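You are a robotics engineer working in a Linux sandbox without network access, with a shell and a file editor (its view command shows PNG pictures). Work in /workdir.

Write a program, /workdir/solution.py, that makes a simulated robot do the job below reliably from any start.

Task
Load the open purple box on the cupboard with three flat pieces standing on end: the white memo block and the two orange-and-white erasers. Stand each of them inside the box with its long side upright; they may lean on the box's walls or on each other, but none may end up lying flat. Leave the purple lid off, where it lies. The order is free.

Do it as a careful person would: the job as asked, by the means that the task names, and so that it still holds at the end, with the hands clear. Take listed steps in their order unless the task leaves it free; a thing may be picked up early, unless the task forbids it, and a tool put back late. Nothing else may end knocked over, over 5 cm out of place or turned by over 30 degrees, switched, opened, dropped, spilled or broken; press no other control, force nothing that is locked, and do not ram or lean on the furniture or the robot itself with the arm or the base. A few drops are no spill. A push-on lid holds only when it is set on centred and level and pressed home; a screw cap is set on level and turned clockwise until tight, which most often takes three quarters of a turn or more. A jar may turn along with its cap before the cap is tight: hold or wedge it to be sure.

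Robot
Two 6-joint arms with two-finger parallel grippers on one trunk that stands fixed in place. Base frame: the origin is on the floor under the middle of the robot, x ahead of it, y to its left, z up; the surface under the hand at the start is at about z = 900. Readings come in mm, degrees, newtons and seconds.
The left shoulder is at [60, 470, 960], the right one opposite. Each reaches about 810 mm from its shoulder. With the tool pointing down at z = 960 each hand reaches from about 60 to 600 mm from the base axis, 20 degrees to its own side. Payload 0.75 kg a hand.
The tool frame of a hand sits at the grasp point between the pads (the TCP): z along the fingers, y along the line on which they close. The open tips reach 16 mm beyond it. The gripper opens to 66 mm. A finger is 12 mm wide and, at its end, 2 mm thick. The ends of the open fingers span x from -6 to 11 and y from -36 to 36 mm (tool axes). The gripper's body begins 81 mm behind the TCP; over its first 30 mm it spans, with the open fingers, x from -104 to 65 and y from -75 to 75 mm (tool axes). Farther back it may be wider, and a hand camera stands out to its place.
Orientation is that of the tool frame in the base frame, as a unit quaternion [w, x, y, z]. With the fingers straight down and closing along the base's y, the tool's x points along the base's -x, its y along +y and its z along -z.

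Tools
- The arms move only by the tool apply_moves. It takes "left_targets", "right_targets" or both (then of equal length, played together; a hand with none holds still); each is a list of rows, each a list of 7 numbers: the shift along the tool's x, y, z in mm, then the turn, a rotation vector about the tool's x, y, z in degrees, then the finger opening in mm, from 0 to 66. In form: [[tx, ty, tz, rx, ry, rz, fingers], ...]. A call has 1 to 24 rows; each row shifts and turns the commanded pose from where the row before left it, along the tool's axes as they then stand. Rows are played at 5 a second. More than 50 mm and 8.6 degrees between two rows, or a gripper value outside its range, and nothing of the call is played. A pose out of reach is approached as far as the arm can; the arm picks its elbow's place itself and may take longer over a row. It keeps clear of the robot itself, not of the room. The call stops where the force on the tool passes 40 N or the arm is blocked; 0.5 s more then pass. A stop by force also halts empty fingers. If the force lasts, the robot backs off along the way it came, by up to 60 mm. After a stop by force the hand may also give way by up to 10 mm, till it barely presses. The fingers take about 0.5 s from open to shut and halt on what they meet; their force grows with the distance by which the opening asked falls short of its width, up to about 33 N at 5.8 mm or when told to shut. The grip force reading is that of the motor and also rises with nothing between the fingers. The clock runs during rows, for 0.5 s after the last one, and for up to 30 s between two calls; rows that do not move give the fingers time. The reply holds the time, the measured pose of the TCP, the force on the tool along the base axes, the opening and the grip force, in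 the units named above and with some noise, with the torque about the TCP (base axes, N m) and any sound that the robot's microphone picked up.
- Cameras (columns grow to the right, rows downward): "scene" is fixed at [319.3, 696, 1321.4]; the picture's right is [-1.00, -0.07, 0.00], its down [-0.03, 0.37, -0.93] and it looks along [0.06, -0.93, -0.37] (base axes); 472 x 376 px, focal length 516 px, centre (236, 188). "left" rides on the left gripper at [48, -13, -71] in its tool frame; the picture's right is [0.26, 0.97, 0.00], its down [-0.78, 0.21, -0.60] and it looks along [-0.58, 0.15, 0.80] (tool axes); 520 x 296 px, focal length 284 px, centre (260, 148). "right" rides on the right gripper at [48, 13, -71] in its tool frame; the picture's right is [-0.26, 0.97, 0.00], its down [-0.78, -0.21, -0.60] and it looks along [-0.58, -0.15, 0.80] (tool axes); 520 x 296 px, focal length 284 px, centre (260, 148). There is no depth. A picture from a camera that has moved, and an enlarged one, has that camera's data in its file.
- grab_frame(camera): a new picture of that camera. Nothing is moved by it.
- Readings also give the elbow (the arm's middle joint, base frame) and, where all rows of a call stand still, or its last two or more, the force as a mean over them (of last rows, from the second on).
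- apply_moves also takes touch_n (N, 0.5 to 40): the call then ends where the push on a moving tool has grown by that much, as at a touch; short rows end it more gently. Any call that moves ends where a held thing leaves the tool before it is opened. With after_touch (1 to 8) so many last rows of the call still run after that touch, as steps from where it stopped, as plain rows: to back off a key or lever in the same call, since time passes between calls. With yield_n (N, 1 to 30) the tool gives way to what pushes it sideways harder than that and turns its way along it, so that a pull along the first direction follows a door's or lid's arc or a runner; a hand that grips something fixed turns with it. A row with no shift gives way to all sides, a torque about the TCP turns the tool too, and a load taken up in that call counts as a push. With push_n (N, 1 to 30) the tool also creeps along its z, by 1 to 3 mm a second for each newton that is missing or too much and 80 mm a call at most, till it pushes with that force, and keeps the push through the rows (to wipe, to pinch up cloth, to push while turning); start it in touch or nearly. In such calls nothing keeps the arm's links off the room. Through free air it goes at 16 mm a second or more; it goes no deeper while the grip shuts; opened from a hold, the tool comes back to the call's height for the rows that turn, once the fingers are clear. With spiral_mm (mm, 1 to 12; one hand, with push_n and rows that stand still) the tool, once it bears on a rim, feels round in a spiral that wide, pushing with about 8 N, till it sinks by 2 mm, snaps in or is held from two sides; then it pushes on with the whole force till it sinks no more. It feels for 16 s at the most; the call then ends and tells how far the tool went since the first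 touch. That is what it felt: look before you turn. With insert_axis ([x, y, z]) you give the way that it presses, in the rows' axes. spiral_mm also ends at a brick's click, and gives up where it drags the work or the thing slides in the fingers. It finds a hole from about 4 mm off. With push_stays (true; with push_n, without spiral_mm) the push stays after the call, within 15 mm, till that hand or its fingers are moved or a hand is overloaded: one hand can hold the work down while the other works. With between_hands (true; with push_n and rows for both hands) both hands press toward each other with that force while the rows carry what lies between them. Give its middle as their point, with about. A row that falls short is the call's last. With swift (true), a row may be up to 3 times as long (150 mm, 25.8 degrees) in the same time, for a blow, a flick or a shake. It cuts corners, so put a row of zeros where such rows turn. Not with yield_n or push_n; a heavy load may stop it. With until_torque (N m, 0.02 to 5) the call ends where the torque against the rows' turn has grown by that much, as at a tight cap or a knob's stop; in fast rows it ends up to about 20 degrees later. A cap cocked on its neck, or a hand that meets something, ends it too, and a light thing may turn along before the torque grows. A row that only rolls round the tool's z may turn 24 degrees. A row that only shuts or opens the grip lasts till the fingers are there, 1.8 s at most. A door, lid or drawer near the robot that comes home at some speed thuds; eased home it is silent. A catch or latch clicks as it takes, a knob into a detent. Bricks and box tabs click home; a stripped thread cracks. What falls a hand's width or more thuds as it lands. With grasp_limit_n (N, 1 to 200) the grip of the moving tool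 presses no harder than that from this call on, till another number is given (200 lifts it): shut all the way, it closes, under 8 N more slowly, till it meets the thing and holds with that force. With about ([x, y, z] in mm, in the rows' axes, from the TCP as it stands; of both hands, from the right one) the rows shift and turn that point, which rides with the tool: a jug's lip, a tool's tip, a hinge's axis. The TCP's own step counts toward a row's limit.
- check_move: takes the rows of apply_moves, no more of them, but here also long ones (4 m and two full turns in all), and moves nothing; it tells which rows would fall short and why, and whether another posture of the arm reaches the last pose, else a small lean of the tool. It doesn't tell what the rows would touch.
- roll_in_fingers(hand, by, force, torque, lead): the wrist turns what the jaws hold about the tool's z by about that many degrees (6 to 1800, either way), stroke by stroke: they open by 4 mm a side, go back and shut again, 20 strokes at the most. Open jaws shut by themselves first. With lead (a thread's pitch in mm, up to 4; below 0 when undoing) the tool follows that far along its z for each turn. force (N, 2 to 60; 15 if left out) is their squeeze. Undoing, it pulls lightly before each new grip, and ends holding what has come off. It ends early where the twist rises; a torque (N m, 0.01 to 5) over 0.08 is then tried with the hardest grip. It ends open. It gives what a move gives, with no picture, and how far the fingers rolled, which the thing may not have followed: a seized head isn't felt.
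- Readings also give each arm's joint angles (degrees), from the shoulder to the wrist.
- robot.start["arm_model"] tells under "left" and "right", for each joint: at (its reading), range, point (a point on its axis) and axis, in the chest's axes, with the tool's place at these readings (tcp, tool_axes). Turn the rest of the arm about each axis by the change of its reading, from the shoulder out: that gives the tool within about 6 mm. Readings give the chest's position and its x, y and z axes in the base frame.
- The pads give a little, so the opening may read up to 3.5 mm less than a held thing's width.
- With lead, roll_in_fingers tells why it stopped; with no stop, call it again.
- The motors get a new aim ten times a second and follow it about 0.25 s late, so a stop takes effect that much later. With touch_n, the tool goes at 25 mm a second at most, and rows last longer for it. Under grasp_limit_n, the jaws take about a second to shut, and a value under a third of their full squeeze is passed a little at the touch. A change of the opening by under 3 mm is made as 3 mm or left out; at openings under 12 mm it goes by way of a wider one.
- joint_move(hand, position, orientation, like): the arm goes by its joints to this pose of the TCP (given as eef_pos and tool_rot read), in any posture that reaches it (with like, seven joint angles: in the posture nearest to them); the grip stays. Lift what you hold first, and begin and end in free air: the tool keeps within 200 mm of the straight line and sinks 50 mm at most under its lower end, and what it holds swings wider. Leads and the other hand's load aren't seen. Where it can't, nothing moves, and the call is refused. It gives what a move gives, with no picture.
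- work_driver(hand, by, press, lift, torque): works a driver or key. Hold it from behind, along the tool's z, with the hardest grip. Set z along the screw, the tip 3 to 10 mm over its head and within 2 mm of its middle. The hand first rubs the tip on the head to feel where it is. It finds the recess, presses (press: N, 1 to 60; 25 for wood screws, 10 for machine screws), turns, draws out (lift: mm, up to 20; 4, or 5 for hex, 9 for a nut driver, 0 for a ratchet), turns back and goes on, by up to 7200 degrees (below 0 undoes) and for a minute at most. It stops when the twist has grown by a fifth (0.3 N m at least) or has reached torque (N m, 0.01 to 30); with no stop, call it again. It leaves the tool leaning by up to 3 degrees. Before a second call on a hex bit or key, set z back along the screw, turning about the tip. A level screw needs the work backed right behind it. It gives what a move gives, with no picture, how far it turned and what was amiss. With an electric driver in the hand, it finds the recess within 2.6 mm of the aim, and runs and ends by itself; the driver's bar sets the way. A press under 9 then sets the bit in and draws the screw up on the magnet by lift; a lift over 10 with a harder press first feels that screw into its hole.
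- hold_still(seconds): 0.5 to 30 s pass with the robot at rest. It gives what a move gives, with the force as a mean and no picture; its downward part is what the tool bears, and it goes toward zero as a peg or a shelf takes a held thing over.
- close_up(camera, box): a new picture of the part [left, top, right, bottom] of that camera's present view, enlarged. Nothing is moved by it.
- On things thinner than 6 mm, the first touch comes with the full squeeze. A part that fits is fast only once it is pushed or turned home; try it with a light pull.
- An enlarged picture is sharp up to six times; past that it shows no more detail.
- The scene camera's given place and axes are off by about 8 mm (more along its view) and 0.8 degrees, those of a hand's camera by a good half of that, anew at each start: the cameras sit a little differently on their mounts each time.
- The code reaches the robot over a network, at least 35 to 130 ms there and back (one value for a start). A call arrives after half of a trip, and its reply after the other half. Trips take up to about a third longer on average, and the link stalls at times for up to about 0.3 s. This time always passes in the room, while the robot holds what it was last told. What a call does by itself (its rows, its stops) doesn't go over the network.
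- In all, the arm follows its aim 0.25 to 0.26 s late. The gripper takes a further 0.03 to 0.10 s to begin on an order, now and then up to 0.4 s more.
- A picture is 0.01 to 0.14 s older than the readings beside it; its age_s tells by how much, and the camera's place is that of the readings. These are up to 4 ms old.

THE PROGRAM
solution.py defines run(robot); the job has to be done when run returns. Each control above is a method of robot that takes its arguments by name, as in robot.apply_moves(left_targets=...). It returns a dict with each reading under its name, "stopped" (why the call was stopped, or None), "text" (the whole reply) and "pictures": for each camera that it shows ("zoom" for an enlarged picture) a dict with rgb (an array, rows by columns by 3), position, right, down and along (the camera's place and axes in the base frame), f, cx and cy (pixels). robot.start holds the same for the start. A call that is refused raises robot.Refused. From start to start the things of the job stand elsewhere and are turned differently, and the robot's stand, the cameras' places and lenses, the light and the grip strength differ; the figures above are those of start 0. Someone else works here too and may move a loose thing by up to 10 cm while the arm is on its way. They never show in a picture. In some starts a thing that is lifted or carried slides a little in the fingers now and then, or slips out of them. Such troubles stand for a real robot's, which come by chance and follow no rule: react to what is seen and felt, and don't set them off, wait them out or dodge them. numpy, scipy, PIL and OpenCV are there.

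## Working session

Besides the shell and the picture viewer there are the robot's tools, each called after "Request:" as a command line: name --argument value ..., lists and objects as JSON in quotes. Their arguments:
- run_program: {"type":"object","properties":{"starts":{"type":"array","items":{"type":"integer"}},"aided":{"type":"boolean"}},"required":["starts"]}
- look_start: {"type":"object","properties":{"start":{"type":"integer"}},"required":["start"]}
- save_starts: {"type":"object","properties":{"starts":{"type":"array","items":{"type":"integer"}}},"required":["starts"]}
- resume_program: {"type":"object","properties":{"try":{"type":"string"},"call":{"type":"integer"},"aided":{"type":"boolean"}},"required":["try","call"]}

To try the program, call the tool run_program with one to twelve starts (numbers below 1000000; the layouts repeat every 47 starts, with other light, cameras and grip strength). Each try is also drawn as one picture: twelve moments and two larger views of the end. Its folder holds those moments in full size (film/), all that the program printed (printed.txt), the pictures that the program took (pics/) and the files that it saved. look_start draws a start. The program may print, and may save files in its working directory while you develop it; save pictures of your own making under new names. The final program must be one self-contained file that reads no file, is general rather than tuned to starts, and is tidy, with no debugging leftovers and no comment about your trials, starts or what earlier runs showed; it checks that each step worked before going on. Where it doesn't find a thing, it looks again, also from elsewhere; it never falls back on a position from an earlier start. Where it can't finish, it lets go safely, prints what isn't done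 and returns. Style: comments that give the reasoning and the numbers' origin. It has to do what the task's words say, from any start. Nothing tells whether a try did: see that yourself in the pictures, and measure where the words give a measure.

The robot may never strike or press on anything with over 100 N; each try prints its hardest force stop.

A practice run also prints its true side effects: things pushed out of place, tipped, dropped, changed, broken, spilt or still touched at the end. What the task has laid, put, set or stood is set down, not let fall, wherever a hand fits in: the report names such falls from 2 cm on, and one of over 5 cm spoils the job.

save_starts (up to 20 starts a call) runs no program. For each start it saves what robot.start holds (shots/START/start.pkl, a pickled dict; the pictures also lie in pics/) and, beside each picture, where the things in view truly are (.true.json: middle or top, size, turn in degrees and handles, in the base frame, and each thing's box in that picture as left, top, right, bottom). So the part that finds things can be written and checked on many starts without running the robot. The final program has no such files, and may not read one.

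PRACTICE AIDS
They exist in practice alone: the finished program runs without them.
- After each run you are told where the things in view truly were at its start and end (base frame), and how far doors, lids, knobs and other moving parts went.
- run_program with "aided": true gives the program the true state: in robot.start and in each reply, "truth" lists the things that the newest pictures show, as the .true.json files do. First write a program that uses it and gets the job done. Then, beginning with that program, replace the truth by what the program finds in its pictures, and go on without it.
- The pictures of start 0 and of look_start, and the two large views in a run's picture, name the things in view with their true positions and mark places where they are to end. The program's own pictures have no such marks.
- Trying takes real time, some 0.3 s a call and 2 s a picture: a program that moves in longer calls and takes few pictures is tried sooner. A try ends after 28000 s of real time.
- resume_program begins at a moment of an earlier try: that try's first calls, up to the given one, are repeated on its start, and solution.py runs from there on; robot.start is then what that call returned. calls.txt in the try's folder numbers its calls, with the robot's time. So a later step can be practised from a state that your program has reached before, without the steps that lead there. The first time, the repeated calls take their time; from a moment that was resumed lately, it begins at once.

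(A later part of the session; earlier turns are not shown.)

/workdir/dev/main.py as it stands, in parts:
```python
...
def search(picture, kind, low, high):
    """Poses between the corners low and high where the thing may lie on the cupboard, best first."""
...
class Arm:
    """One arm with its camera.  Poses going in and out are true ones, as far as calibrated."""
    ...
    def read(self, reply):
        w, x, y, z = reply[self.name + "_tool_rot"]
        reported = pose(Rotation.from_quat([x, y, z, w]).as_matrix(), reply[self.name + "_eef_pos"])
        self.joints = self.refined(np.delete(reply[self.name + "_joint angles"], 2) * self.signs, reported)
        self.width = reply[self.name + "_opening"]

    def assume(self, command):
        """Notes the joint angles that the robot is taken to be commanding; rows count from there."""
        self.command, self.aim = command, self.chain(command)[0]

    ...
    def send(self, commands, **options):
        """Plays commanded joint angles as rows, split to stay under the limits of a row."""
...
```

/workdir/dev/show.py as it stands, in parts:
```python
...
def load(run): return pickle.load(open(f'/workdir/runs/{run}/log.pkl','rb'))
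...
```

```bash
cd /workdir; cat src/e_world.py src/g_scout.py
```

```text
# -------------------------------------------------------------------------------- calibration

class Thing:
    """The box or a piece, with its pose as last seen."""

    def __init__(self, kind, place):
        self.kind, self.pose = kind, place
        self.spot = None          # its entry in the Survey, while it has not been moved
        self.standing = False     # stands in the box


# whiten: turns a miss of seen into standard deviations; spot: index of the (x, y, yaw) seen.
Sighting = namedtuple("Sighting", "arm joints kind seen whiten spot")


class Survey:
    """Least squares over all sightings for the arms' errors and the places of the things.
    That things lie level on the cupboard is what pins the arms' errors down."""

    # How large the errors are: joint offsets, the shoulder's shift, the tool's shift and turn.
    ERRORS = np.array([1.5, 1, 1, 3, 2.5, 3, 3, 3, 3, 1, 1, 1, .3, .3, .3])
    # What the model leaves unexplained in a sighting: mm along, and degrees about, the camera's axes.
    FLOOR = np.array([.5, .5, .8, .4, .4, .3])

    def __init__(self, arms):
        self.arms, self.sightings, self.spots, self.cost = arms, [], [], 0

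    def adjust(self, passes):
        """Gauss-Newton with Cauchy weights, so that one bad fit can't spoil the rest."""
        count = len(self.ERRORS)
        prior = np.r_[np.tile(self.ERRORS, 2), np.full(3 * len(self.spots), 1e3)] ** -2
        for _ in range(passes):
            errors = np.concatenate([arm.errors for arm in self.arms] + [np.zeros(3 * len(self.spots))])
            normal, pull, self.cost = np.diag(prior), -prior * errors, prior @ errors ** 2
            for arm, joints, kind, seen, whiten, spot in self.sightings:
                tool, place = arm.tool(joints), lying(kind, *self.spots[spot])
                camera = tool @ arm.mount
                miss = whiten @ difference(seen, inverse(camera) @ place)
                moves = np.c_[arm.chain(joints + arm.errors[:6])[1], np.eye(6)[:, :3], both_blocks(tool[:3, :3])]
                moves[:3] += np.cross(moves[3:].T, place[:3, 3] - tool[:3, 3]).T * DEG
                slope = whiten @ both_blocks(camera[:3, :3].T) @ np.c_[-moves, np.eye(6)[:, [0, 1, 5]]]
                index = np.r_[count * self.arms.index(arm) + np.arange(count), 2 * count + 3 * spot + np.arange(3)]
                trust = 1 / (1 + miss @ miss / 30)
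                normal[np.ix_(index, index)] += trust * slope.T @ slope
                pull[index] += trust * slope.T @ miss
                self.cost += 30 * np.log1p(miss @ miss / 30)
            change = np.linalg.solve(normal, pull)
            for arm, part in zip(self.arms, change[:2 * count].reshape(2, -1)):
                arm.errors = arm.errors + part
            self.spots = list(self.spots + change[2 * count:].reshape(-1, 3))

    def add(self, arm, picture, thing, fit):
        """Takes in a sighting and sets the thing's pose from it."""
        place, weight, turned = picture.camera @ fit.seen, fit.weight, np.eye(4)
        if thing.spot is not None:
            # The fit may have turned a symmetric thing round; the box is square to within its walls.
            off = self.spots[thing.spot][2] - bearing(place[:, 0])
            turned = pose(rot_z(off - wrapped(off, 90 if thing.kind is BOX else thing.kind.symmetry)))
        seen = fit.seen @ turned
        spread = np.linalg.inv(weight + 1e-4 * np.eye(6)) + np.diag(self.FLOOR ** 2)
        whiten = np.linalg.cholesky(np.linalg.inv(spread)).T
        before = [arm.errors for arm in self.arms], self.spots, self.cost
        for spot in (thing.spot, None):
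            if spot is None:
                thing.spot = len(self.spots)
                self.spots = self.spots + [np.r_[place[:2, 3], bearing((place @ turned)[:, 0])]]
            self.sightings.append(Sighting(arm, picture.joints, thing.kind, seen, whiten, thing.spot))
            self.adjust(3 if arm.calibrated else 8)
            if spot is None or self.cost < before[2] + 25:
                break
            # It does not square with the earlier ones, so the thing has been moved: a new spot.
            self.sightings.pop()
            for each, errors in zip(self.arms, before[0]):
                each.errors = errors
            self.spots = before[1]
        # Near this posture the picture is the better guide; the survey fills in what it leaves open.
        picture.camera = arm.tool(picture.joints) @ arm.mount
        expected = inverse(picture.camera) @ lying(thing.kind, *self.spots[thing.spot])
        leeway = np.diag((1.5 * self.FLOOR) ** -2)
        seen = nudged(expected, np.linalg.solve(weight + leeway, weight @ difference(seen, expected)))
        thing.pose = picture.camera @ seen @ (inverse(turned) if thing.kind is BOX else np.eye(4))


# ------------------------------------------------------------------ getting about and looking

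# Hand poses over the cupboard as (x, y towards the arm's own side, tilt): the usual ones, and more.
OVERLOOKS = [(450, 210, 55), (450, 60, 55), (420, 60, 30), (420, 210, 30)]
MORE_OVERLOOKS = [(480, 0, 62), (480, 140, 62), (450, 280, 45), (380, 280, 25), (380, 140, 20), (380, 0, 20)]
PIECES = [MEMO, ERASER, ERASER_ON_EDGE]
HIGH = TABLE + 265      # the fingertips pass over the books, which are 235 mm tall


def level_spread(picture, across, height, tilt, yaw):
    """Covariance, in the camera's axes, of a pose known to so many mm and degrees in the room's."""
    axes = both_blocks(picture.camera[:3, :3].T)
    return axes @ np.diag([across, across, height, tilt, tilt, yaw]) ** 2 @ axes.T


def convincing(fit, match, shown):
    return fit is not None and fit.match > match and fit.shown > shown


def berth(arm):
    """The room to leave round things in free air: a swinging arm sags by a centimetre or so, and
    until it is calibrated its hand may be 2 cm from where it reads."""
    return 25 if arm.calibrated else 45


def best_fit(fits):
    return max(fits, key=lambda fit: fit.match if fit else 0)


# A piece in the fingers: its pose in the tool frame, and the Pick by which it was taken.
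Load = namedtuple("Load", "arm piece hold pick")


class Scout:
    """Moves the hands through free air, and keeps track of where things are."""

    def __init__(self, robot):
        self.arms = [Arm(robot, "left"), Arm(robot, "right")]
        self.survey = Survey(self.arms)
        self.box, self.pieces, self.load, self.chart = None, [], None, None

    def things(self, but=None):
        """The box and the pieces that are at rest."""
        held = self.load and self.load.piece
        return [thing for thing in [self.box] + self.pieces if thing not in (None, but, held)]

    def standing(self):
        return [piece for piece in self.pieces if piece.standing]

    def load_of(self, arm):
        return self.load if self.load and self.load.arm is arm else None

    # getting about

    def travel(self, arm, target):
        """Swings to target, by way of higher poses where the direct swing would come too low."""
        if target is None or arm.solve(target) is None:
            raise Trouble(f"a pose is out of the {arm.name} arm's reach")
        load = self.load_of(arm)
        held = load and (load.piece.kind, load.hold)
        lowest = carry(load.hold, load.piece.kind.hull) if load else np.array([[0, 0, 20]])
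        # A load stays above the rim of the box, which may not be where it was last seen.
        floor = TABLE + (BOX.size[2] + 15 if load else 30)

        def clear(start, end):
            tools = [arm.tool(joints) for joints in np.linspace(start, end, 16)]
            return (min(carry(tool, lowest)[:, 2].min() for tool in tools) > floor
                    and clearance(tools, arm.opening, self.things(), held) > berth(arm))

        def raised(tool, height):
            high = arm.within_reach(shifted(tool, (0, 0, TABLE + height - tool[2, 3])), 28)
            return tool if high is None or tool[2, 3] > TABLE + height - 5 else high

        here = arm.tool()
        for height in (0, 160, 220, 280):
            first, last = raised(here, height), raised(target, height)
            if clear(arm.joints if first is here else arm.solve(first), arm.solve(last)):
                break
        if first is not here:
            arm.move(first, 30)
        (arm.swing if load else arm.jump)(arm.solve(last))
        if last is not target:
            arm.move(target, 30)

    def park(self, arm):
        """Before its own shoulder, high up and out of the other arm's way."""
        self.travel(arm, tool_pose((270, 380 * arm.side, HIGH), -20 * arm.side, 0))

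    def bring(self, arm, target):
        """Takes one arm to work, after the other has made room."""
        for other in self.arms:
            if other is not arm and other.tool()[1, 3] * other.side < 340:
                self.park(other)
        self.travel(arm, target)

    def working(self):
        """The calibrated arms, beginning with the one that is out over the cupboard."""
        return sorted((arm for arm in self.arms if arm.calibrated), key=lambda arm: arm.tool()[1, 3] * arm.side)

    def overlook(self, arm, x, y, tilt):
        """High over the cupboard, with the camera on top of the hand and looking down."""
        self.bring(arm, arm.within_reach(tool_pose((x, y * arm.side, HIGH), 0, tilt, 180)))

    def aimed(self, arm, target, aside, tilt, roll):
        """The nearest pose that shows target between the fingertips, the hand pointing aside from
        the line from the shoulder; None if it is out of reach."""
        frame = tool_pose((0, 0, 0), bearing(target - arm.shoulder) + aside, tilt, roll)
        camera = frame @ arm.mount
        beyond = max(thing.pose[1, 3] for thing in self.things()) + 200       # where the books may be
        for distance in range(210, 520, 15):
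            tool = shifted(frame, target - carry(camera, np.array([0, -.1, 1]) * distance))
            body = carry(tool, BODY)
            if (tool[2, 3] > TABLE + 125 and arm.solve(tool, 28) is not None
                    and clearance([tool], WIDE, self.things()) > berth(arm)
                    and (body[body[:, 1] > beyond, 2] > HIGH).all()):
                return tool
        return None

    # looking

    def view(self, arm, subject=None, whole=None, around=None):
        """A picture in which what is known to be in front of the subject is marked as hiding it."""
        picture, load = arm.picture(whole, around), self.load_of(arm)
        arm.hide_fingers(picture)
        if load and load.piece is subject:
            return picture
        if load:
            picture.hide(carry(inverse(arm.mount) @ load.hold, load.piece.kind.hull), 5)
        eye = inverse(picture.camera)
        for thing in self.things(subject) if arm.calibrated and subject else []:
            corners = carry(eye @ thing.pose, thing.kind.hull)
            nearer = np.linalg.norm((eye @ thing.pose)[:3, 3]) < np.linalg.norm((eye @ subject.pose)[:3, 3])
            if corners[:, 2].min() < 10:
                continue
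            if thing is self.box and (nearer or subject.standing):
                picture.hide(corners, window=corners[thing.kind.hull[:, 2] > 0])
            elif thing.standing and (nearer or subject is self.box or subject.standing):
                picture.hide(corners, 5)
        return picture

    def enlarged(self, arm, subject, whole, seen):
        return self.view(arm, subject, whole, whole.project(carry(seen, subject.kind.hull)))

    def measure(self, arm, whole, thing, guess, shown):
        """Fits a thing that rests on the cupboard near guess, in the whole view and then in an
        enlarged one, and takes it in.  At least the share shown of its outline must be in view."""
        height, tilt = (3, 1.5) if arm.calibrated else (15, 4)
        kind, spread = thing.kind, level_spread(whole, 20, height, tilt, 10)
        rough = fit_thing(whole, kind, inverse(whole.camera) @ guess, spread, 8)
        if not convincing(rough, .4, shown):
            return False
        close = self.enlarged(arm, thing, whole, rough.seen)
        # The box is 2 mm from square, which only an enlarged picture of most of it can tell.
        fit = best_fit(fit_thing(close, kind, rough.seen @ pose(rot_z(quarter)), spread, 3)
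                       for quarter in ((0, 90) if kind is BOX and rough.shown > .6 else (0,)))
        if not convincing(fit, .65 if arm.calibrated else .8, shown):
            return False
        place, before = close.camera @ fit.seen, thing.pose
        rise, slant = place[2, 3] - TABLE - kind.size[2] / 2, np.arccos(min(1, place[2, 2])) / DEG
        # Seen from above, the lid has the box's outline, but it lies 50 mm lower.
        if abs(rise) < (7 if arm.calibrated else 25) and slant < (6 if arm.calibrated else 10) and (kind is BOX or not self.in_box(place)):
            self.survey.add(arm, close, thing, fit)
        elif kind is not BOX and fit.match > .8 and -3 < carry(place, kind.hull)[:, 2].min() - TABLE < 18 and slant < 25:
            thing.pose, thing.spot = place, None          # it rests on something flat
        else:
            return False
        if thing is self.box:
            skew = bearing(thing.pose[:, 0]) - bearing(before[:, 0])
            change = thing.pose @ pose(rot_z(wrapped(skew, 90) - skew)) @ inverse(before)
            for piece in self.standing():
                piece.pose = change @ piece.pose
        return True

    def in_box(self, place):
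        return np.abs((inverse(self.box.pose) @ place)[:2, 3]).max() < BOX.size[0] / 2

    def look(self, arm, thing, shown=.45):
        """Looks for a thing where it was, and else as far round there as someone may have moved it."""
        whole, place = self.view(arm, thing), thing.pose[:2, 3]
        if arm.calibrated and self.measure(arm, whole, thing, thing.pose, shown):
            return True
        guesses = search(whole, thing.kind, place - 130, place + 130)
        if not arm.calibrated and thing is not self.box:
            # Such an arm sees all things out of place, and could take one eraser for the other.
            guesses = [guess for guess in guesses if np.linalg.norm(guess[:2, 3] - place) < 35]
        return any(not self.known(thing.kind, guess, but=thing) and self.measure(arm, whole, thing, guess, max(shown, .35))
                   for guess in guesses)

    def find_box(self, arm):
        """Looks from high up for the box, which someone may have moved."""
        for view in OVERLOOKS + MORE_OVERLOOKS:
            self.overlook(arm, *view)
            if self.look(arm, self.box, shown=.3):
                return
        raise Trouble("the box is no longer to be seen")

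    def known(self, kind, place, but=None):
        """Whether another thing of this name is known to be there."""
        return any(thing.kind.name == kind.name and np.linalg.norm((thing.pose - place)[:2, 3]) < 20
                   for thing in self.things(but))

    def missing(self, kind):
        count = sum(thing.kind.name == kind.name for thing in [self.box] + self.pieces if thing)
        return count < (2 if kind.name == ERASER.name else 1)

    def discover(self, arm, kinds):
        """Takes in the things of these kinds that the camera shows and that are still missing."""
        picture = self.view(arm)
        for kind in filter(self.missing, kinds):
            for guess in search(picture, kind, *AREA):
                thing = Thing(kind, guess)
                if self.missing(kind) and not self.known(kind, guess) and self.measure(arm, picture, thing, guess, .7):
                    if kind is BOX:
                        self.box = thing
                    else:
                        self.pieces.append(thing)

    def sweep(self, arms, kinds, rounds=(OVERLOOKS, MORE_OVERLOOKS)):
        """Looks over the cupboard, from more and more places, until none of kinds is missing."""
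        for views, arm in itertools.product(rounds, arms):
            for view in views:
                if any(map(self.missing, kinds)):
                    self.overlook(arm, *view)
                    self.discover(arm, kinds)
        return not any(map(self.missing, kinds))

    def make_chart(self):
        pictures = []
        for arm, view in itertools.product(self.working(), OVERLOOKS):
            self.overlook(arm, *view)
            picture = self.view(arm)
            for thing in self.things():
                picture.hide(carry(inverse(picture.camera) @ thing.pose, thing.kind.hull), 3)
            pictures.append(picture)
        self.chart = Chart(pictures)

    # calibrating

    def find_mount(self, arm):
        """The fingertips must show against something bright, so one picture is not trusted alone.
        If no two agree, the mount stays as the robot reports it."""
        mounts = []
        for view in ((400, 90, 35), (400, 10, 30), (450, 150, 25), (360, 50, 35), (480, 60, 30)):
            self.overlook(arm, *view)
            mount = fit_mount(arm.picture(), arm.reported_mount, arm.width)
            if mount is not None and any(np.abs(difference(mount, other)).max() < .7 for other in mounts):
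                arm.mount = mount
                return
            mounts += [] if mount is None else [mount]

    def calibrate(self, arm):
        """Looks from postures (aside, tilt, roll) like those of the work to come: at the box, which
        is large and like nothing else, or at a piece if the arm gets much nearer to that."""
        good = 0
        for posture in [(20, 50, 180), (-25, 55, 180), (-45, 35, 180), (45, 35, 180), (0, 5, 0), (45, 10, 0),
                        (-45, 10, 0), (15, 65, 180), (-20, 20, 0), (25, 25, 0), (-12, 40, 180), (0, 60, 180)]:
            views = [(self.aimed(arm, thing.pose[:3, 3], *posture), thing) for thing in self.things()]
            views = [(np.linalg.norm((tool - thing.pose)[:3, 3]) - (thing is self.box) * (120 if good else 400), tool, thing)
                     for tool, thing in views if tool is not None]
            if views and good < 7:
                _, tool, thing = min(views, key=lambda view: view[0])
                self.bring(arm, tool)
                good += self.look(arm, thing)
        arm.calibrated = good >= 3
        for piece in self.pieces:       # the survey has shifted with what it has learnt
            if piece.spot is not None:
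                piece.pose = lying(piece.kind, *self.survey.spots[piece.spot])

    def get_bearings(self):
        """Finds the box, calibrates the arms (first the one that is nearer to it) and charts the top."""
        for arm in self.arms:
            # Straight up first: the hand may start among tall things.
            here = arm.tool()
            arm.move(arm.within_reach(shifted(here, (min(0, 290 - here[0, 3]), 0, max(0, HIGH - here[2, 3])))), 30)
        for arm in self.arms:
            self.park(arm)
        raw = [arm for arm in self.arms if not arm.calibrated]
        for arm in raw:
            self.find_mount(arm)
        if not self.sweep(self.arms[::-1], [BOX]):
            raise Trouble("the box is nowhere to be seen")
        for arm in sorted(raw, key=lambda arm: np.linalg.norm(self.box.pose[:3, 3] - arm.shoulder)):
            self.calibrate(arm)
            self.sweep([arm] * arm.calibrated, PIECES, [OVERLOOKS])
        if not self.working():
            raise Trouble("the cameras do not make out the box")
        self.make_chart()
```

```bash
cd /workdir; ls runs/033_start165 | head -20; cat dev/wrap.py | head -150; cat dev/extra.py | head -120
```

```text
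calls.txt
chart122.png
chart289.png
chart398.png
film
film.png
log.pkl
log.txt
pics
printed.txt
solution.py
"dev wrapper: runs main with logging"
import sys,pickle,time,traceback,numpy as np
sys.path.insert(0,'/workdir/dev')
import main as m, dbg, cv2
LOG=open('log.txt','w'); state={'t':0,'truth':None,'n':0,'calls':0}; PICS=[]; FITS=[]; SENDS=[]
def log(*a): print('[%d %.0f]'%(state['calls'],state['t']),*a,file=LOG,flush=True)
r1=lambda v:np.round(v,1)
def P(M): return '%s yaw %.1f tilt %.1f'%(r1(M[:3,3]),m.bearing(M[:,0]),np.degrees(np.arccos(np.clip(M[2,2],-1,1))))
class Proxy:
    def __init__(s,r): s.r=r; s.start=r.start; s.Refused=r.Refused
    def __getattr__(s,n):
        f=getattr(s.r,n)
        def g(**k):
            x=f(**k); state['calls']+=1; state['t']=x.get('time_s',state['t']); state['reply']=x
            if x.get('truth'): state['truth']=x['truth']
            if x.get('stopped'): log('STOP',x['text'][:600])
            if n in('apply_moves','joint_move'):
                ex=[l for l in x['text'].split('\n') if l and 'joints allow' not in l and not l.startswith(('left_','right_','time_s','chest'))]
                if ex and ex!=state.get('ex'): log('  text',' | '.join(ex)[:300]); state['ex']=ex
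            for p in (x.get('pictures') or {}).values(): state['shot']=p
            return x
        return g
def hook(obj,name,after=None,before=None):
    f=getattr(obj,name)
    def g(*a,**k):
        if before: before(*a,**k)
        t=time.process_time()
        try: r=f(*a,**k)
        except m.Trouble as e:
            if not getattr(e,'told',0): log('TROUBLE in',name,e); e.told=1
            raise
        state['dt']=time.process_time()-t
        if after: after(r,*a,**k)
        return r
    setattr(obj,name,g)
def tr():
    T=state['truth']; T=T.get('things',T) if isinstance(T,dict) else T
    return ' '.join('%s%s t%s;'%(t['name'][:1],str([int(v) for v in t['centre']]).replace(' ',''),t.get('tilt')) for t in T or [] if t['name'] in('eraser','memo block') and 'centre' in t)
def onpic(p,arm,*a,**k):
    p.id=len(PICS); p.call=state['calls']
    for q in PICS[-6:-4]:
        if 'pic' in q: q['hidden']=q.pop('pic').hidden>.5
    PICS.append(dict(shot=state['shot'],arm=arm.name,cast=p.cast,joints=p.joints,camera=p.camera,mount=arm.mount,width=arm.width,truth=state['truth'],call=state['calls'],pic=p))
def onfit(f,p,kind,guess,spread,slack):
    FITS.append(dict(id=p.id,kind=kind.name,guess=guess,spread=spread,slack=slack,fit=f and tuple(f)))
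def install():
    hook(m.Arm,'picture',onpic); hook(m,'fit_thing',onfit)
    hook(m.Arm,'settle',lambda r,a,t,*x,**k: log('  settle' if r else 'SETTLE FAILED',a.name,r1(m.difference(a.tool(),t))))
    hook(m.Arm,'move',lambda r,a,t,*x,**k: log('  move',a.name,r1(t[:3,3]),'err',r1(m.difference(a.tool(),t)),'q',np.round(a.joints),'F',state['reply'][a.name+'_ft_force']))
    hook(m.Arm,'swing',lambda r,a,q: log('  swing',a.name,r1(a.tool()[:3,3]),'q',np.round(a.joints),'dq',r1(a.joints-q)))
    hook(m.Arm,'jump',lambda r,a,q: log('  jump',a.name,r1(a.tool()[:3,3]),'q',np.round(a.joints),'dq',r1(a.joints-q)))
    hook(m.Arm,'grip',lambda r,a,o,**k: log('  grip',a.name,o,a.width,state['reply'][a.name+'_finger_force']))
    def b(s,a,p,t,f): state['c0']=s.cost; state['p0']=t.pose
    hook(m.Survey,'add',lambda r,s,a,p,t,f: log(' seen#%d'%p.id,a.name,t.kind.name,'%.2f/%.2f'%(f.match,f.shown),'spot',t.spot,'dc %.1f'%(s.cost-state['c0']),P(t.pose),'d',r1(m.difference(t.pose,state['p0'])[:3])),b)
    hook(m.Job,'look',lambda r,j,a,t,**k: r or log('LOOK FAILED #%d'%(len(PICS)-1),t.kind.name))
    hook(m.Job,'calibrate',lambda r,j,a: log('calibrated' if a.calibrated else 'NOT CALIBRATED',a.name,r1(a.errors)))
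    hook(m.Job,'find_mount',lambda r,j,a: log('mount',a.name,r1(m.difference(a.mount,a.reported_mount))))
    hook(m.Job,'pick',None,lambda j,p,pl,*x: log('PICK',p.kind.name,pl.arm.name,pl.end,pl.tilt,'cost %.1f'%pl.cost))
    def sb(a,c,**k): state['s0']=(a.joints.copy(),a.command.copy())
    hook(m.Arm,'send',lambda r,a,c,**k: SENDS.append((state['calls'],a.name,*state['s0'],np.array(c),a.joints.copy(),a.lag_errors.copy())),sb)
    import extra; extra.install(m,hook,log,state,PICS,FITS,tr,P)
def run(robot,fn=None):
    install()
    try: (fn or m.run)(Proxy(robot))
    except Exception: log(traceback.format_exc()); traceback.print_exc(limit=-2,file=sys.stdout)
    for p in PICS:
        if 'pic' in p: p['hidden']=p.pop('pic').hidden>.5
    pickle.dump(dict(pics=PICS,fits=FITS,sends=SENDS,start=dict(robot.start)),open('log.pkl','wb'))
    print('done t',state['t'],'calls',state['calls'])
import numpy as np
def install(m,hook,log,state,PICS,FITS,tr,P):
    r1=lambda v:np.round(v,1)
    def chb(j): state['h0']=j.load.hold
    def ch(ok,j):
        a,p,h=j.load[:3]; d=m.difference(h,state['h0']); f=FITS[-1]['fit']
        big=np.abs(m.carry(h,p.kind.hull)-m.carry(state['h0'],p.kind.hull)).max()>2.5
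        log(('' if big or not ok else ' ')+'hold#%d'%(len(PICS)-1),ok,f and '%.2f/%.2f'%f[2:4],r1(d),'at',P(a.tool()@h),'w',a.width,tr())
    hook(m.Job,'check_hold',ch,chb)
    hook(m.Job,'seen_standing',lambda r,j,a,p: log((' ' if r else '')+'standing#%d'%(len(PICS)-1),r,p.kind.name[:4],FITS[-1]['fit'] and '%.2f/%.2f'%FITS[-1]['fit'][2:4],r1(p.pose[:3,3]),'lean %.0f'%np.degrees(np.arccos(abs(p.pose[2,0])))))
    hook(m.Job,'put',lambda r,j: log('PUT done',tr()))
    hook(m.Job,'let_go',None,lambda j,o: log('let go',P(j.load.arm.tool()@j.load.hold),'q',np.round(j.load.arm.joints[[2,4]])))
    hook(m.Job,'lay',None,lambda j,pl: log('LAY',r1(pl.grasp[:3,3])))
    hook(m.Job,'draw',lambda r,j,p,pl: log('drawn',P(p.pose)),lambda j,p,pl: log('DRAW',P(p.pose),'->',r1(pl.place[:2,3]),'open %.0f'%pl.opening))
    hook(m.Job,'recover',None,lambda j: log('RECOVER',tr()))
    import cv2
    hook(m.Job,'make_chart',lambda r,j: cv2.imwrite('chart%d.png'%state['calls'],j.chart.bare*255))

    hook(m.Job,'lower',lambda r,j,s,d: log('lowered' if r else 'BLOCKED',r1(m.difference(j.load.arm.tool(),d))))
    hook(m.Job,'inspect',lambda r,j,p: log('inspected, unseen',[x.kind.name for x in r]))
    hook(m.Job,'find_box',None,lambda j,a: log('FIND BOX'))
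    hook(m.Picture,'lacks',lambda r,p,c,x: log('lacks#%d'%(len(PICS)-1),r))
    hook(m.Arm,'inch',lambda r,a,p: log('inched',a.name,r1(m.difference(a.tool(),a.tool(p[-1])))))
    hook(m.Job,'hoist',lambda r,j,p: log('hoist',[np.round(t[:3,3]).tolist() for t in r],'%.1fs'%state['dt']))
    mode=open('/workdir/dev/mode.txt').read().split()
    if 'press' in mode:
        t0=m.touches; m.touches=lambda a,p:[t for t in t0(a,p) if not t.hooked]
    if 'boxmove' in mode:
        g=np.random.default_rng(); v0=m.Job.aim_into_box; seen=set()
        def aim(j):
            if id(j.load.piece) not in seen:
                seen.add(id(j.load.piece))
                for i in range(50):
                    d=m.rot_z(g.uniform(0,360))[:,0]*g.uniform(50,100); c=j.box.pose[:3,3]
                    ch=m.pose(place=c+d)@m.pose(m.rot_z(g.uniform(-20,20)))@m.pose(place=-c)
                    if d[0]<25: break
                for t in [j.box]+j.standing(): t.pose=ch@t.pose
                j.survey.spots=j.survey.spots+[np.r_[j.box.pose[:2,3],m.bearing(j.box.pose[:,0])]]; j.box.spot=None
                j.survey.spots=j.survey.spots[:-1]
                log('FAKE BOX',P(j.box.pose))
            return v0(j)
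        m.Job.aim_into_box=aim
```

```bash
cd /workdir; awk -F'[][ ]' '$2>=140 && $2<=185' runs/033_start165/log.txt | cut -c1-260
```

```text
[140 158]   move right [ 459.5 -122.6 1037.2] err [-1.1  0.8 -3.5 -0.   0.3 -0. ] q [ 29.  28.  63.  33.  82. -76.] F [-16.6, -9.4, -7.6]
[142 158]  hold#55 True 0.98/0.64 [-0.2 -0.   0.2 -0.3 -0.  -0.1] at [ 451.2  -96.  1019.5] yaw -74.6 tilt 0.1 w 20.9 
[144 161]   move right [ 458.3 -121.8 1060. ] err [-0.7  0.1  1.1  0.2 -0.3  0.2] q [ 29.  28.  57.  33.  87. -74.] F [-21.0, -11.2, -7.8]
[146 171]   swing right [ 561.4  -63.8 1053.1] q [ 34.  29.  64.  25.  41. 148.] dq [-0.   0.3  0.5  0.4  0.2 -0.2]
[147 172]   move right [ 562.6  -63.7 1049.7] err [ 0.  -0.2 -1.  -0.2  0.1  0.1] q [ 34.  29.  65.  26.  40. 147.] F [22.9, 14.6, 4.0]
[149 172] hold#58 True 0.96/0.63 [ 2.3  0.2  3.1  0.   7.  -0.2] at [ 572.   -50.5 1021. ] yaw -127.8 tilt 93.3 w 20.9 
[151 172]  seen#60 right box 1.00/0.67 spot 0 dc 0.7 [611.6 -23.4 928.9] yaw 170.4 tilt 0.1 d [-0.4  0.6  0. ]
[152 174]   swing right [ 561.7  -63.4 1054.5] q [ 35.  33.  55.  18.  51. 156.] dq [-0.  -0.2 -0.1  0.2  0.1 -0.1]
[153 176]   move right [ 590.8  -21.3 1031.7] err [-0.7 -0.   0.7  0.1  0.1  0.2] q [ 37.  49.  29.  14.  60. 161.] F [-19.8, -14.9, -5.5]
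[155 176]  hold#62 True 0.96/0.64 [ 0.2 -0.1 -0.3  0.   0.1  0.1] at [ 597.3  -10.7 1003.2] yaw 52.4 tilt 86.6 w 20.9 
[157 176]  seen#64 right box 1.00/0.54 spot 0 dc 2.6 [611.6 -23.6 928.9] yaw 170.4 tilt 0.5 d [-0.  -0.1 -0.1]
[158 177]   move right [ 590.9  -21.3 1031.2] err [ 0.8  0.8  0.4  0.3 -0.  -0.3] q [ 37.  50.  28.  14.  60. 161.] F [-25.1, -19.6, -7.3]
[158 177]   settle right [ 0.8  0.8  0.4  0.3 -0.  -0.3]
[159 179]   move right [ 594.7  -15.7 1012.1] err [-0.3  0.8 -3.3  0.2  0.2 -0.1] q [ 37.  51.  30.  15.  57. 161.] F [6.1, 4.0, 6.6]
[160 180]   move right [598.6 -10.1 992.9] err [ 1.1  0.7  1.7 -0.1 -0.7  0.1] q [ 37.  53.  28.  14.  56. 160.] F [-14.1, -11.8, -1.1]
[161 182]   move right [602.5  -4.5 973.7] err [ 1.   1.8  0.1  0.6  0.  -0.4] q [ 37.  56.  27.  15.  54. 161.] F [-22.6, -17.4, -3.2]
[162 183]   move right [600.1  -6.3 978.7] err [ 2.  -1.6 -2.2 -0.  -0.3 -0.3] q [ 37.  54.  31.  14.  53. 160.] F [10.3, 8.2, -4.0]
[163 184]   move right [602.5  -4.5 973.7] err [-0.9  1.3 -0.   0.5  0.2 -0.2] q [ 38.  55.  29.  15.  54. 160.] F [-26.4, -20.6, -5.0]
[163 184]   settle right [-0.9  1.3 -0.   0.5  0.2 -0.2]
[164 186]   move right [604.5  -1.6 961.7] err [ 2.   0.3  4.5  0.2 -0.9 -0. ] q [ 38.  57.  27.  14.  53. 160.] F [-26.4, -19.3, -3.2]
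[165 187]   move right [604.5  -1.6 958.7] err [ 0.2  0.9  8.7  0.  -0.6  0.2] q [ 38.  57.  26.  14.  54. 160.] F [11.1, 9.0, -0.9]
[166 189]   move right [604.5  -1.6 955.7] err [ 1.   0.6 10.3  0.5 -0.9  0.2] q [ 38.  56.  28.  15.  52. 159.] F [27.4, 21.3, 3.5]
[167 190]   move right [604.5  -1.6 963. ] err [ 1.8  1.3  3.4  0.  -0.4  0.1] q [ 38.  59.  24.  14.  55. 160.] F [9.2, 6.3, 6.4]
[167 190] lowered [ 1.8  1.3  2.7  0.  -0.4  0.1]
[167 190] let go [613.8  10.3 937.3] yaw 61.3 tilt 86.7 q [24. 55.]
[168 193]   grip right 30.0 29.9 0.2
[169 195]   move right [602.1  -3.4 990.2] err [-0.2  0.6  0.4 -0.   0.   0.2] q [ 38.  60.  17.  13.  61. 162.] F [-13.7, -9.8, -1.6]
[170 196]   move right [ 590.9  -21.3 1031.2] err [ 0.7 -0.2  0.3 -0.2  0.2  0.3] q [ 37.  51.  26.  14.  61. 161.] F [27.1, 20.9, 5.4]
[171 198]   move right [ 562.   -63.4 1051.2] err [-0.3 -0.4  0.4 -0.1  0.   0.3] q [ 35.  33.  55.  18.  51. 155.] F [23.9, 17.6, 6.5]
[172 200]   grip right 66.0 66.0 0.0
[174 200]  seen#66 right box 1.00/0.73 spot 0 dc 0.7 [611.7 -23.5 928.8] yaw 170.3 tilt 0.1 d [ 0.1  0.1 -0.1]
[176 200] standing#68 False eras 0.03/0.74 [613.2   8.9 934.2] lean 1
[178 202]   jump right [ 522.1 -142.2 1158.2] q [ 34.   7.  82.   7.  31. 174.] dq [-0.   0.  -0.1 -0.5  0.   0.6]
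[180 202]  seen#70 right box 1.00/0.99 spot 0 dc 2.9 [611.8 -23.2 928.8] yaw 170.2 tilt 0.5 d [0.1 0.3 0.1]
[182 202] standing#72 False eras None [613.3   9.2 934.3] lean 0
[184 205]   jump right [ 614.5  -93.  1029. ] q [ 22.  47.  41.  53.  63. 112.] dq [ 0.1  0.3 -0.8 -0.5  0.2  0.4]
```

```bash
cd /workdir; sed -n '155,172p' runs/033_start165/calls.txt | cut -c1-400; cat dev/probe_drag2.py | head -40; cat dev/wrapper.py; cat lg.sh
```

```text
155 175.9 s close_up
156 176.0 s grab_frame
157 176.2 s close_up
158 177.2 s apply_moves
159 178.8 s apply_moves
160 180.2 s apply_moves
161 181.8 s apply_moves
162 183.1 s apply_moves
163 184.3 s apply_moves
164 186.0 s apply_moves
165 187.4 s apply_moves
166 189.0 s apply_moves
167 190.2 s apply_moves
168 192.8 s apply_moves
169 194.7 s apply_moves
170 196.5 s apply_moves
171 198.0 s apply_moves
172 199.6 s apply_moves
import sys; sys.path.insert(0,'/workdir/dev')
import wrap, main as m, numpy as np, itertools
from wrap import log,tr,P,state
def drag(j,arm,piece,dist,depth,opening,tilt,step=5,tag='RESULT'):
    k=piece.kind; heading=m.bearing(piece.pose[:3,3]-arm.shoulder); f=m.rot_z(heading)[:,0]
    frame=m.tool_pose((0,0,0),heading,tilt); shift=-f*dist
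    before=piece.pose; arm.grip(opening)
    s=m.shifted(frame,piece.pose[:3,3]+f*dist/4+(0,0,k.size[2]/2)-frame[:3,:3]@(8.9,0,16))
    arm.move(m.shifted(s,(0,0,14)),10)
    arm.move(m.shifted(s,(0,0,-depth)),4,free=False); e0=m.difference(arm.tool(),s)
    e=m.shifted(s,shift)
    arm.move(m.shifted(e,(0,0,-depth)),step,free=False); e1=m.difference(arm.tool(),e)
    arm.move(m.shifted(arm.tool(),(0,0,25)),8)
    piece.pose=m.shifted(piece.pose,shift/2); piece.spot=None
    arm.grip(66); arm.move(m.pose(m.tool_pose((0,0,0),heading,30)[:3,:3],piece.pose[:3,3]-70*f+(0,0,75)),20); j.look(arm,piece)
    d=m.difference(piece.pose,before)
    log(tag,'tilt',tilt,'depth',depth,'open',opening,'step',step,'dist',dist,'got %.1f'%(-d[:3]@f),'turn %.1f'%d[5],'z',np.round([e0[2],e1[2]],1))
def fn(robot):
    j=m.Job(robot); L=j.arms[0]
    j.arms=j.arms; j.get_bearings(); j.sweep(j.working(),m.PIECES)
    memo=[p for p in j.pieces if p.kind is m.MEMO][0]
    h=m.bearing(memo.pose[:3,3]-L.shoulder)
    j.bring(L,m.pose(m.tool_pose((0,0,0),h,30)[:3,:3],memo.pose[:3,3]-70*m.rot_z(h)[:,0]+(0,0,75))); j.look(L,memo)
    r0=np.linalg.norm((memo.pose[:3,3]-L.shoulder)[:2])
    trials=[(t,d,19,5) for t in(45,40,35,25,10) for d in(4,7,14)]+[(t,7,o,5) for t in(45,40) for o in(0,45)]+[(t,7,19,s) for t in (45,40) for s in(1.5,15)]+[(45,22,19,5),(40,22,19,5)]
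    for t,d,o,s in trials:
        drag(j,L,memo,30,d,o,t,s)
        for _ in range(2):
            r=np.linalg.norm((memo.pose[:3,3]-L.shoulder)[:2])
            if r<r0-20: drag(j,L,memo,-30,10,19,25,tag='back')
def run(robot): wrap.run(robot,fn)
import sys; sys.path.insert(0,'/workdir/dev')
from wrap import run
#!/bin/sh
# high-level lines of the logs
for r in "$@"; do for d in /workdir/runs/$r; do echo "== $(basename $d)"; grep -E '^\[[0-9]+ [0-9]+\] [^ ]|^Traceback|Error' $d/log.txt | grep -vE '\] (mount|calibrated) |lacks#[0-9]+ False' | cut -c1-${W:-190}; done; done
```

```bash
cd /workdir; cat > dev/t15.py <<'EOF'
import re,glob,numpy as np,sys
for f in sorted(glob.glob('/workdir/runs/0[23]*_start*/log.txt')):
    if int(f.split('/')[-2][:3])<int(sys.argv[1]): continue
    L=open(f).read().split('\n'); kind=None; out=[]
    for i,l in enumerate(L):
        if ' PICK ' in l: kind=l.split()[3][:3]
        if ' lowered ' in l:
            nx=L[i+1]
            if 'let go' not in nx: continue
            tilt=float(re.search(r'tilt ([\d.]+)',nx).group(1))
            if tilt<45 or tilt>135: continue
            v=[float(x) for x in re.search(r'lowered \[(.*)\]',l).group(1).split()]
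            q=re.search(r'q \[(.*)\]',nx).group(1).split()
            st=next((x for x in L[i:i+14] if 'standing#' in x),'')
            ml=re.search(r'(True|False).*lean (\d+)',st)
            out.append('%s g%.1f e%s t%.0f %s'%(kind,v[2],q[0][:-1],90-tilt,ml and ml.group(1)[0]+ml.group(2)))
    print(f.split('/')[-2],' | '.join(out))
EOF
python3 dev/t15.py 26
```

```text
026_start54 era g0.2 e70 t3 T1 | era g0.3 e69 t3 T1 | mem g-0.5 e48 t2 T0
026_start64 era g0.3 e37 t4 T0 | mem g-0.2 e35 t-0 T2
027_start0 era g2.9 e66 t3 T1 | era g0.7 e59 t3 T1 | mem g-0.3 e70 t2 T1
027_start16 era g1.8 e52 t3 T0 | era g0.3 e54 t3 T0 | mem g-0.2 e66 t2 T0
027_start56 era g0.4 e54 t2 T1 | era g0.6 e47 t3 T1 | mem g0.0 e51 t2 T3
027_start64 era g0.2 e36 t4 T0 | era g1.5 e35 t3 T0 | mem g-0.6 e30 t1 T2
028_start100 era g0.0 e65 t3 T1 | era g0.2 e57 t3 T0 | mem g-0.2 e54 t2 T1
028_start50 era g3.3 e44 t-0 T1 | era g1.4 e41 t-0 T0 | mem g3.9 e53 t2 T6
028_start66 era g-0.0 e68 t3 T1 | era g0.9 e84 t3 T3 | mem g-0.4 e86 t2 T3
029_start20 era g0.4 e87 t3 T1 | era g3.0 e112 t3 T1 | mem g-0.4 e116 t2 T2
029_start21 era g2.1 e52 t3 T0 | era g0.2 e52 t3 T2 | mem g-0.2 e48 t2 T0
029_start22 era g0.9 e59 t3 T0 | era g-0.7 e47 t-0 T1 | mem g-0.2 e54 t2 T1
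029_start23 era g2.0 e39 t-0 T4 | era g3.9 e43 t3 T1 | mem g-0.3 e45 t2 T3
029_start24 era g2.2 e32 t3 T1 | era g2.4 e29 t3 T3 | mem g-1.1 e48 t2 F0
029_start25 era g2.1 e36 t-0 T1 | era g3.8 e46 t3 T1 | mem g-0.3 e43 t2 T2
029_start26 era g0.3 e65 t3 T1 | era g1.3 e45 t3 T1 | mem g-0.3 e64 t1 T1
029_start27 era g0.4 e51 t-0 T1 | era g0.4 e48 t-1 T1 | mem g0.6 e63 t2 F0
030_start141 era g4.1 e50 t3 T1 | era g2.4 e75 t3 T3 | mem g-0.8 e43 t2 T0
030_start144 era g2.5 e47 t-0 T0 | era g0.7 e45 t-0 T0 | mem g-0.7 e40 t2 T0
030_start145 era g0.4 e39 t0 T0 | era g0.5 e40 t-0 T1 | mem g0.0 e48 t2 F0
030_start147 era g0.1 e50 t3 T0 | era g1.8 e63 t3 T0 | mem g-0.5 e59 t2 T2
030_start148 era g1.0 e68 t3 T2 | era g-0.0 e62 t3 T1 | mem g0.4 e70 t2 T2
030_start149 era g0.0 e52 t3 T0 | era g-0.2 e60 t4 T1 | mem g-0.3 e69 t2 T0
030_start150 era g0.4 e61 t3 T2 | era g-0.8 e46 t3 T1 | mem g-0.5 e53 t1 T3
030_start151 era g5.2 e56 t3 T1 | era g4.9 e48 t3 T6 | mem g-0.3 e82 t2 T6
030_start152 era g1.7 e50 t3 T0 | era g0.5 e50 t-0 T1 | mem g-0.1 e55 t2 T7
030_start153 era g0.5 e50 t3 T0 | era g-0.1 e62 t3 T0 | mem g-0.7 e67 t2 T0
030_start154 era g1.8 e63 t3 T0 | era g0.5 e42 t4 T0 | mem g-0.4 e35 t1 T1
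030_start156 era g1.0 e45 t3 T0 | era g0.4 e50 t3 T0 | mem g0.1 e57 t1 T0
031_start158 era g0.9 e42 t3 T1 | era g3.5 e41 t3 T1 | mem g-0.7 e29 t2 T2
031_start159 era g1.6 e29 t-0 T1 | era g0.9 e45 t3 F0 | mem g0.7 e39 t2 T4
031_start160 era g0.3 e70 t3 T1 | era g4.6 e76 t3 T2 | mem g0.2 e76 t2 T2
031_start161 era g0.6 e101 t3 T0 | era g-0.2 e113 t3 T1 | mem g4.9 e112 t2 T2
031_start162 era g0.7 e50 t-0 T1 | era g1.8 e55 t3 T4 | mem g-1.5 e58 t2 T2
031_start163 era g3.6 e69 t3 T1 | era g0.5 e39 t-1 T0 | mem g-0.1 e53 t2 T0
031_start165 era g0.8 e42 t2 T0 | era g3.6 e37 t-1 T0
031_start166 era g0.5 e40 t3 T0 | era g-0.9 e46 t3 T1 | mem g-0.8 e44 t2 T2
031_start167 era g0.2 e65 t3 T1 | era g2.2 e47 t3 T0 | mem g0.1 e71 t2 T0
031_start168 era g-0.1 e48 t0 T0 | era g-0.1 e47 t-1 T0 | mem g-0.3 e55 t1 T0
032_start147 
032_start149 
033_start118 era g0.4 e40 t3 T1 | era g-0.9 e31 t4 T0 | mem g-0.3 e48 t2 T0
033_start162 era g0.4 e56 t3 T3 | era g0.4 e53 t3 T1 | mem g4.4 e66 t2 T3
033_start165 era g2.7 e24 t3 F1 | era g2.0 e46 t-1 T1 | mem g10.2 e45 t2 F1
033_start188 era g2.3 e56 t3 T1 | era g1.0 e74 t3 T1 | mem g-0.9 e41 t2 T2
033_start192 era g0.7 e43 t-0 T0 | era g0.4 e44 t-0 T1 | mem g-0.7 e52 t2 T1
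033_start194 era g-0.1 e68 t3 T1 | era g1.5 e65 t3 T0 | mem g-0.8 e78 t2 T2
033_start71 era g2.4 e37 t-0 T1 | era g0.6 e28 t-1 T1 | mem g-0.2 e44 t2 T3
```

```bash
cd /workdir; cat > dev/probe_replay.py <<'EOF'
"replay the sends of a run from a resume point, looking at the truth after each"
import sys,pickle; sys.path.insert(0,'/workdir/dev')
import main as m, numpy as np, cv2, types
RUN,FIRST,LAST,NAME='033_start165',158,171,'right'
def run(robot):
    D=pickle.load(open('/workdir/runs/%s/log.pkl'%RUN,'rb'))
    fake=types.SimpleNamespace(start=D['start'],apply_moves=robot.apply_moves)
    arm=m.Arm(fake,NAME); S=[s for s in D['sends'] if FIRST<=s[0]<=LAST]
    arm.joints=S[0][2]; arm.assume(S[0][3]); arm.opening=0.
    def show(tag):
        r=robot.grab_frame(camera=NAME); T=r['truth']; T=T.get('things',T) if isinstance(T,dict) else T
        cv2.imwrite('rp%s.png'%tag,r['pictures'][NAME]['rgb'][...,::-1])
        print(tag,r['time_s'],[{k:v for k,v in t.items() if k not in('name','size','box')} for t in T if t['name']=='eraser'])
    show('start')
    for s in S:
        if s[0]>=168: arm.opening=30.
        arm.send(list(s[4])); print('  dq',np.round(arm.joints-s[5],1)); show(s[0])
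EOF
cat > solution.py <<'EOF'
import sys; sys.path.insert(0,'/workdir/dev')
from probe_replay import run
EOF
```

```text
(no output)
```

Request:
resume_program --try "033_start165" --call 157 --aided true

```text
start 165: the program crashed; ended at 176 s after 1 calls; force stops 0; side effects: eraser is still touched; picture: runs/034_start165/film.png
truly, at the start (base frame, mm): memo block middle [679.0, 124.0, 907.0], turned -174.0 degrees; slot box top [612.0, -25.0, 904.0], turned -10.0 degrees; eraser middle [526.0, 123.0, 906.0], turned -76.0 degrees; eraser middle [451.0, -133.0, 906.0], turned -74.0 degrees; slotted lid middle [580.0, -190.0, 904.0], turned 0.0 degrees; slot box middle [612.0, -25.0, 929.0], turned -10.0 degrees; notebook middle [580.0, 380.0, 906.0], turned 90.0 degrees
truly, at the end (base frame, mm): memo block middle [679.0, 124.0, 907.0], turned -174.0 degrees; slot box top [612.0, -25.0, 904.0], turned -10.0 degrees; eraser middle [526.0, 123.0, 906.0], turned -76.0 degrees; eraser middle [597.0, -13.0, 1001.0], turned 49.0 degrees; slot box middle [612.0, -25.0, 929.0], turned -10.0 degrees; slotted lid middle [580.0, -190.0, 904.0], turned 0.0 degrees; glue stick middle [380.0, 600.0, 948.0], turned 0.0 degrees; book middle [543.0, 526.0, 1017.0], turned -90.0 degrees; notebook middle [580.0, 380.0, 906.0], turned 90.0 degrees
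Traceback (most recent call last):
  File "/workdir/dev/probe_replay.py", line 14, in run
    show('start')
    ~~~~^^^^^^^^^
  File "/workdir/dev/probe_replay.py", line 13, in show
    print(tag,r['time_s'],[{k:v for k,v in t.items() if k not in('name','size','box')} for t in T if t['name']=='eraser'])
              ~^^^^^^^^^^
KeyError: 'time_s'
```

```bash
cd /workdir; sed -i "s/r\['time_s'\]/r.get('time_s')/" dev/probe_replay.py
```

```text
(no output)
```

Request:
resume_program --try "033_start165" --call 157 --aided true

```text
start 165: the program ran to its end; ended at 199 s after 29 calls; force stops 0; side effects: none; picture: runs/035_start165/film.png
truly, at the start (base frame, mm): memo block middle [679.0, 124.0, 907.0], turned -174.0 degrees; slot box top [612.0, -25.0, 904.0], turned -10.0 degrees; eraser middle [526.0, 123.0, 906.0], turned -76.0 degrees; eraser middle [451.0, -133.0, 906.0], turned -74.0 degrees; slotted lid middle [580.0, -190.0, 904.0], turned 0.0 degrees; slot box middle [612.0, -25.0, 929.0], turned -10.0 degrees; notebook middle [580.0, 380.0, 906.0], turned 90.0 degrees
truly, at the end (base frame, mm): memo block middle [679.0, 124.0, 907.0], turned -174.0 degrees; slot box top [612.0, -25.0, 904.0], turned -10.0 degrees; eraser middle [526.0, 123.0, 906.0], turned -76.0 degrees; eraser middle [611.0, 7.0, 935.0], turned 91.0 degrees; slot box middle [612.0, -25.0, 929.0], turned -10.0 degrees; slotted lid middle [580.0, -190.0, 904.0], turned 0.0 degrees; glue stick middle [380.0, 600.0, 948.0], turned 0.0 degrees; book middle [543.0, 526.0, 1017.0], turned -90.0 degrees; book middle [543.0, 563.0, 1017.0], turned -90.0 degrees; book middle [543.0, 600.0, 1017.0], turned -90.0 degrees; notebook middle [580.0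, 380.0, 906.0], turned 90.0 degrees
top_z': [934.0, 997.0]}]
  dq [-0.1  0.2 -0.4  0.2 -0.  -0.2]
161 None [{'centre': [526.0, 123.0, 906.0], 'yaw': -76.0, 'tilt': 0, 'foot_top_z': [900.0, 912.0]}, {'centre': [611.0, 7.0, 943.0], 'yaw': 42.0, 'tilt': 87, 'foot_top_z': [912.0, 975.0]}]
  dq [-0.   0.5 -1.   0.1  0.6 -0. ]
162 None [{'centre': [526.0, 123.0, 906.0], 'yaw': -76.0, 'tilt': 0, 'foot_top_z': [900.0, 912.0]}, {'centre': [608.0, 1.0, 945.0], 'yaw': 54.0, 'tilt': 87, 'foot_top_z': [914.0, 976.0]}]
  dq [-0.1  1.1 -2.2 -0.1  1.6  0.4]
163 None [{'centre': [526.0, 123.0, 906.0], 'yaw': -76.0, 'tilt': 0, 'foot_top_z': [900.0, 912.0]}, {'centre': [608.0, 6.0, 942.0], 'yaw': 40.0, 'tilt': 86, 'foot_top_z': [911.0, 974.0]}]
  dq [-0.  -0.2  0.3  0.4 -0.  -0.2]
164 None [{'centre': [526.0, 123.0, 906.0], 'yaw': -76.0, 'tilt': 0, 'foot_top_z': [900.0, 912.0]}, {'centre': [612.0, 8.0, 935.0], 'yaw': 59.0, 'tilt': 87, 'foot_top_z': [904.0, 967.0]}]
  dq [-0.1 -0.4  1.2  0.3 -1.  -0.4]
165 None [{'centre': [526.0, 123.0, 906.0], 'yaw': -76.0, 'tilt': 0, 'foot_top_z': [900.0, 912.0]}, {'centre': [612.0, 8.0, 935.0], 'yaw': 61.0, 'tilt': 87, 'foot_top_z': [904.0, 967.0]}]
  dq [-0.1  0.1 -0.5 -0.   0.8  0.1]
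166 None [{'centre': [526.0, 123.0, 906.0], 'yaw': -76.0, 'tilt': 0, 'foot_top_z': [900.0, 912.0]}, {'centre': [611.0, 7.0, 935.0], 'yaw': 55.0, 'tilt': 87, 'foot_top_z': [904.0, 966.0]}]
  dq [-0.  -0.1  0.3  0.3 -0.  -0.1]
167 None [{'centre': [526.0, 123.0, 906.0], 'yaw': -76.0, 'tilt': 0, 'foot_top_z': [900.0, 912.0]}, {'centre': [612.0, 8.0, 935.0], 'yaw': 53.0, 'tilt': 87, 'foot_top_z': [904.0, 967.0]}]
  dq [-0.  -0.1  0.1  0.2  0.1 -0. ]
168 None [{'centre': [526.0, 123.0, 906.0], 'yaw': -76.0, 'tilt': 0, 'foot_top_z': [900.0, 912.0]}, {'centre': [611.0, 7.0, 935.0], 'yaw': 91.0, 'tilt': 90, 'foot_top_z': [904.0, 966.0]}]
  dq [-0.  -0.9  1.9  0.1 -1.1 -0.3]
169 None [{'centre': [526.0, 123.0, 906.0], 'yaw': -76.0, 'tilt': 0, 'foot_top_z': [900.0, 912.0]}, {'centre': [611.0, 7.0, 935.0], 'yaw': 91.0, 'tilt': 90, 'foot_top_z': [904.0, 966.0]}]
  dq [ 0.  -0.7  1.6  0.2 -1.1 -0.5]
170 None [{'centre': [526.0, 123.0, 906.0], 'yaw': -76.0, 'tilt': 0, 'foot_top_z': [900.0, 912.0]}, {'centre': [611.0, 7.0, 935.0], 'yaw': 91.0, 'tilt': 90, 'foot_top_z': [904.0, 966.0]}]
  dq [-0.   0.  -0.1  0.2 -0.  -0.1]
171 None [{'centre': [526.0, 123.0, 906.0], 'yaw': -76.0, 'tilt': 0, 'foot_top_z': [900.0, 912.0]}, {'centre': [611.0, 7.0, 935.0], 'yaw': 91.0, 'tilt': 90, 'foot_top_z': [904.0, 966.0]}]
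```

```bash
cd /workdir; sed -i "s/'033_start165',158,171/'033_start165',168,171/" dev/probe_replay.py
```

```text
(no output)
```

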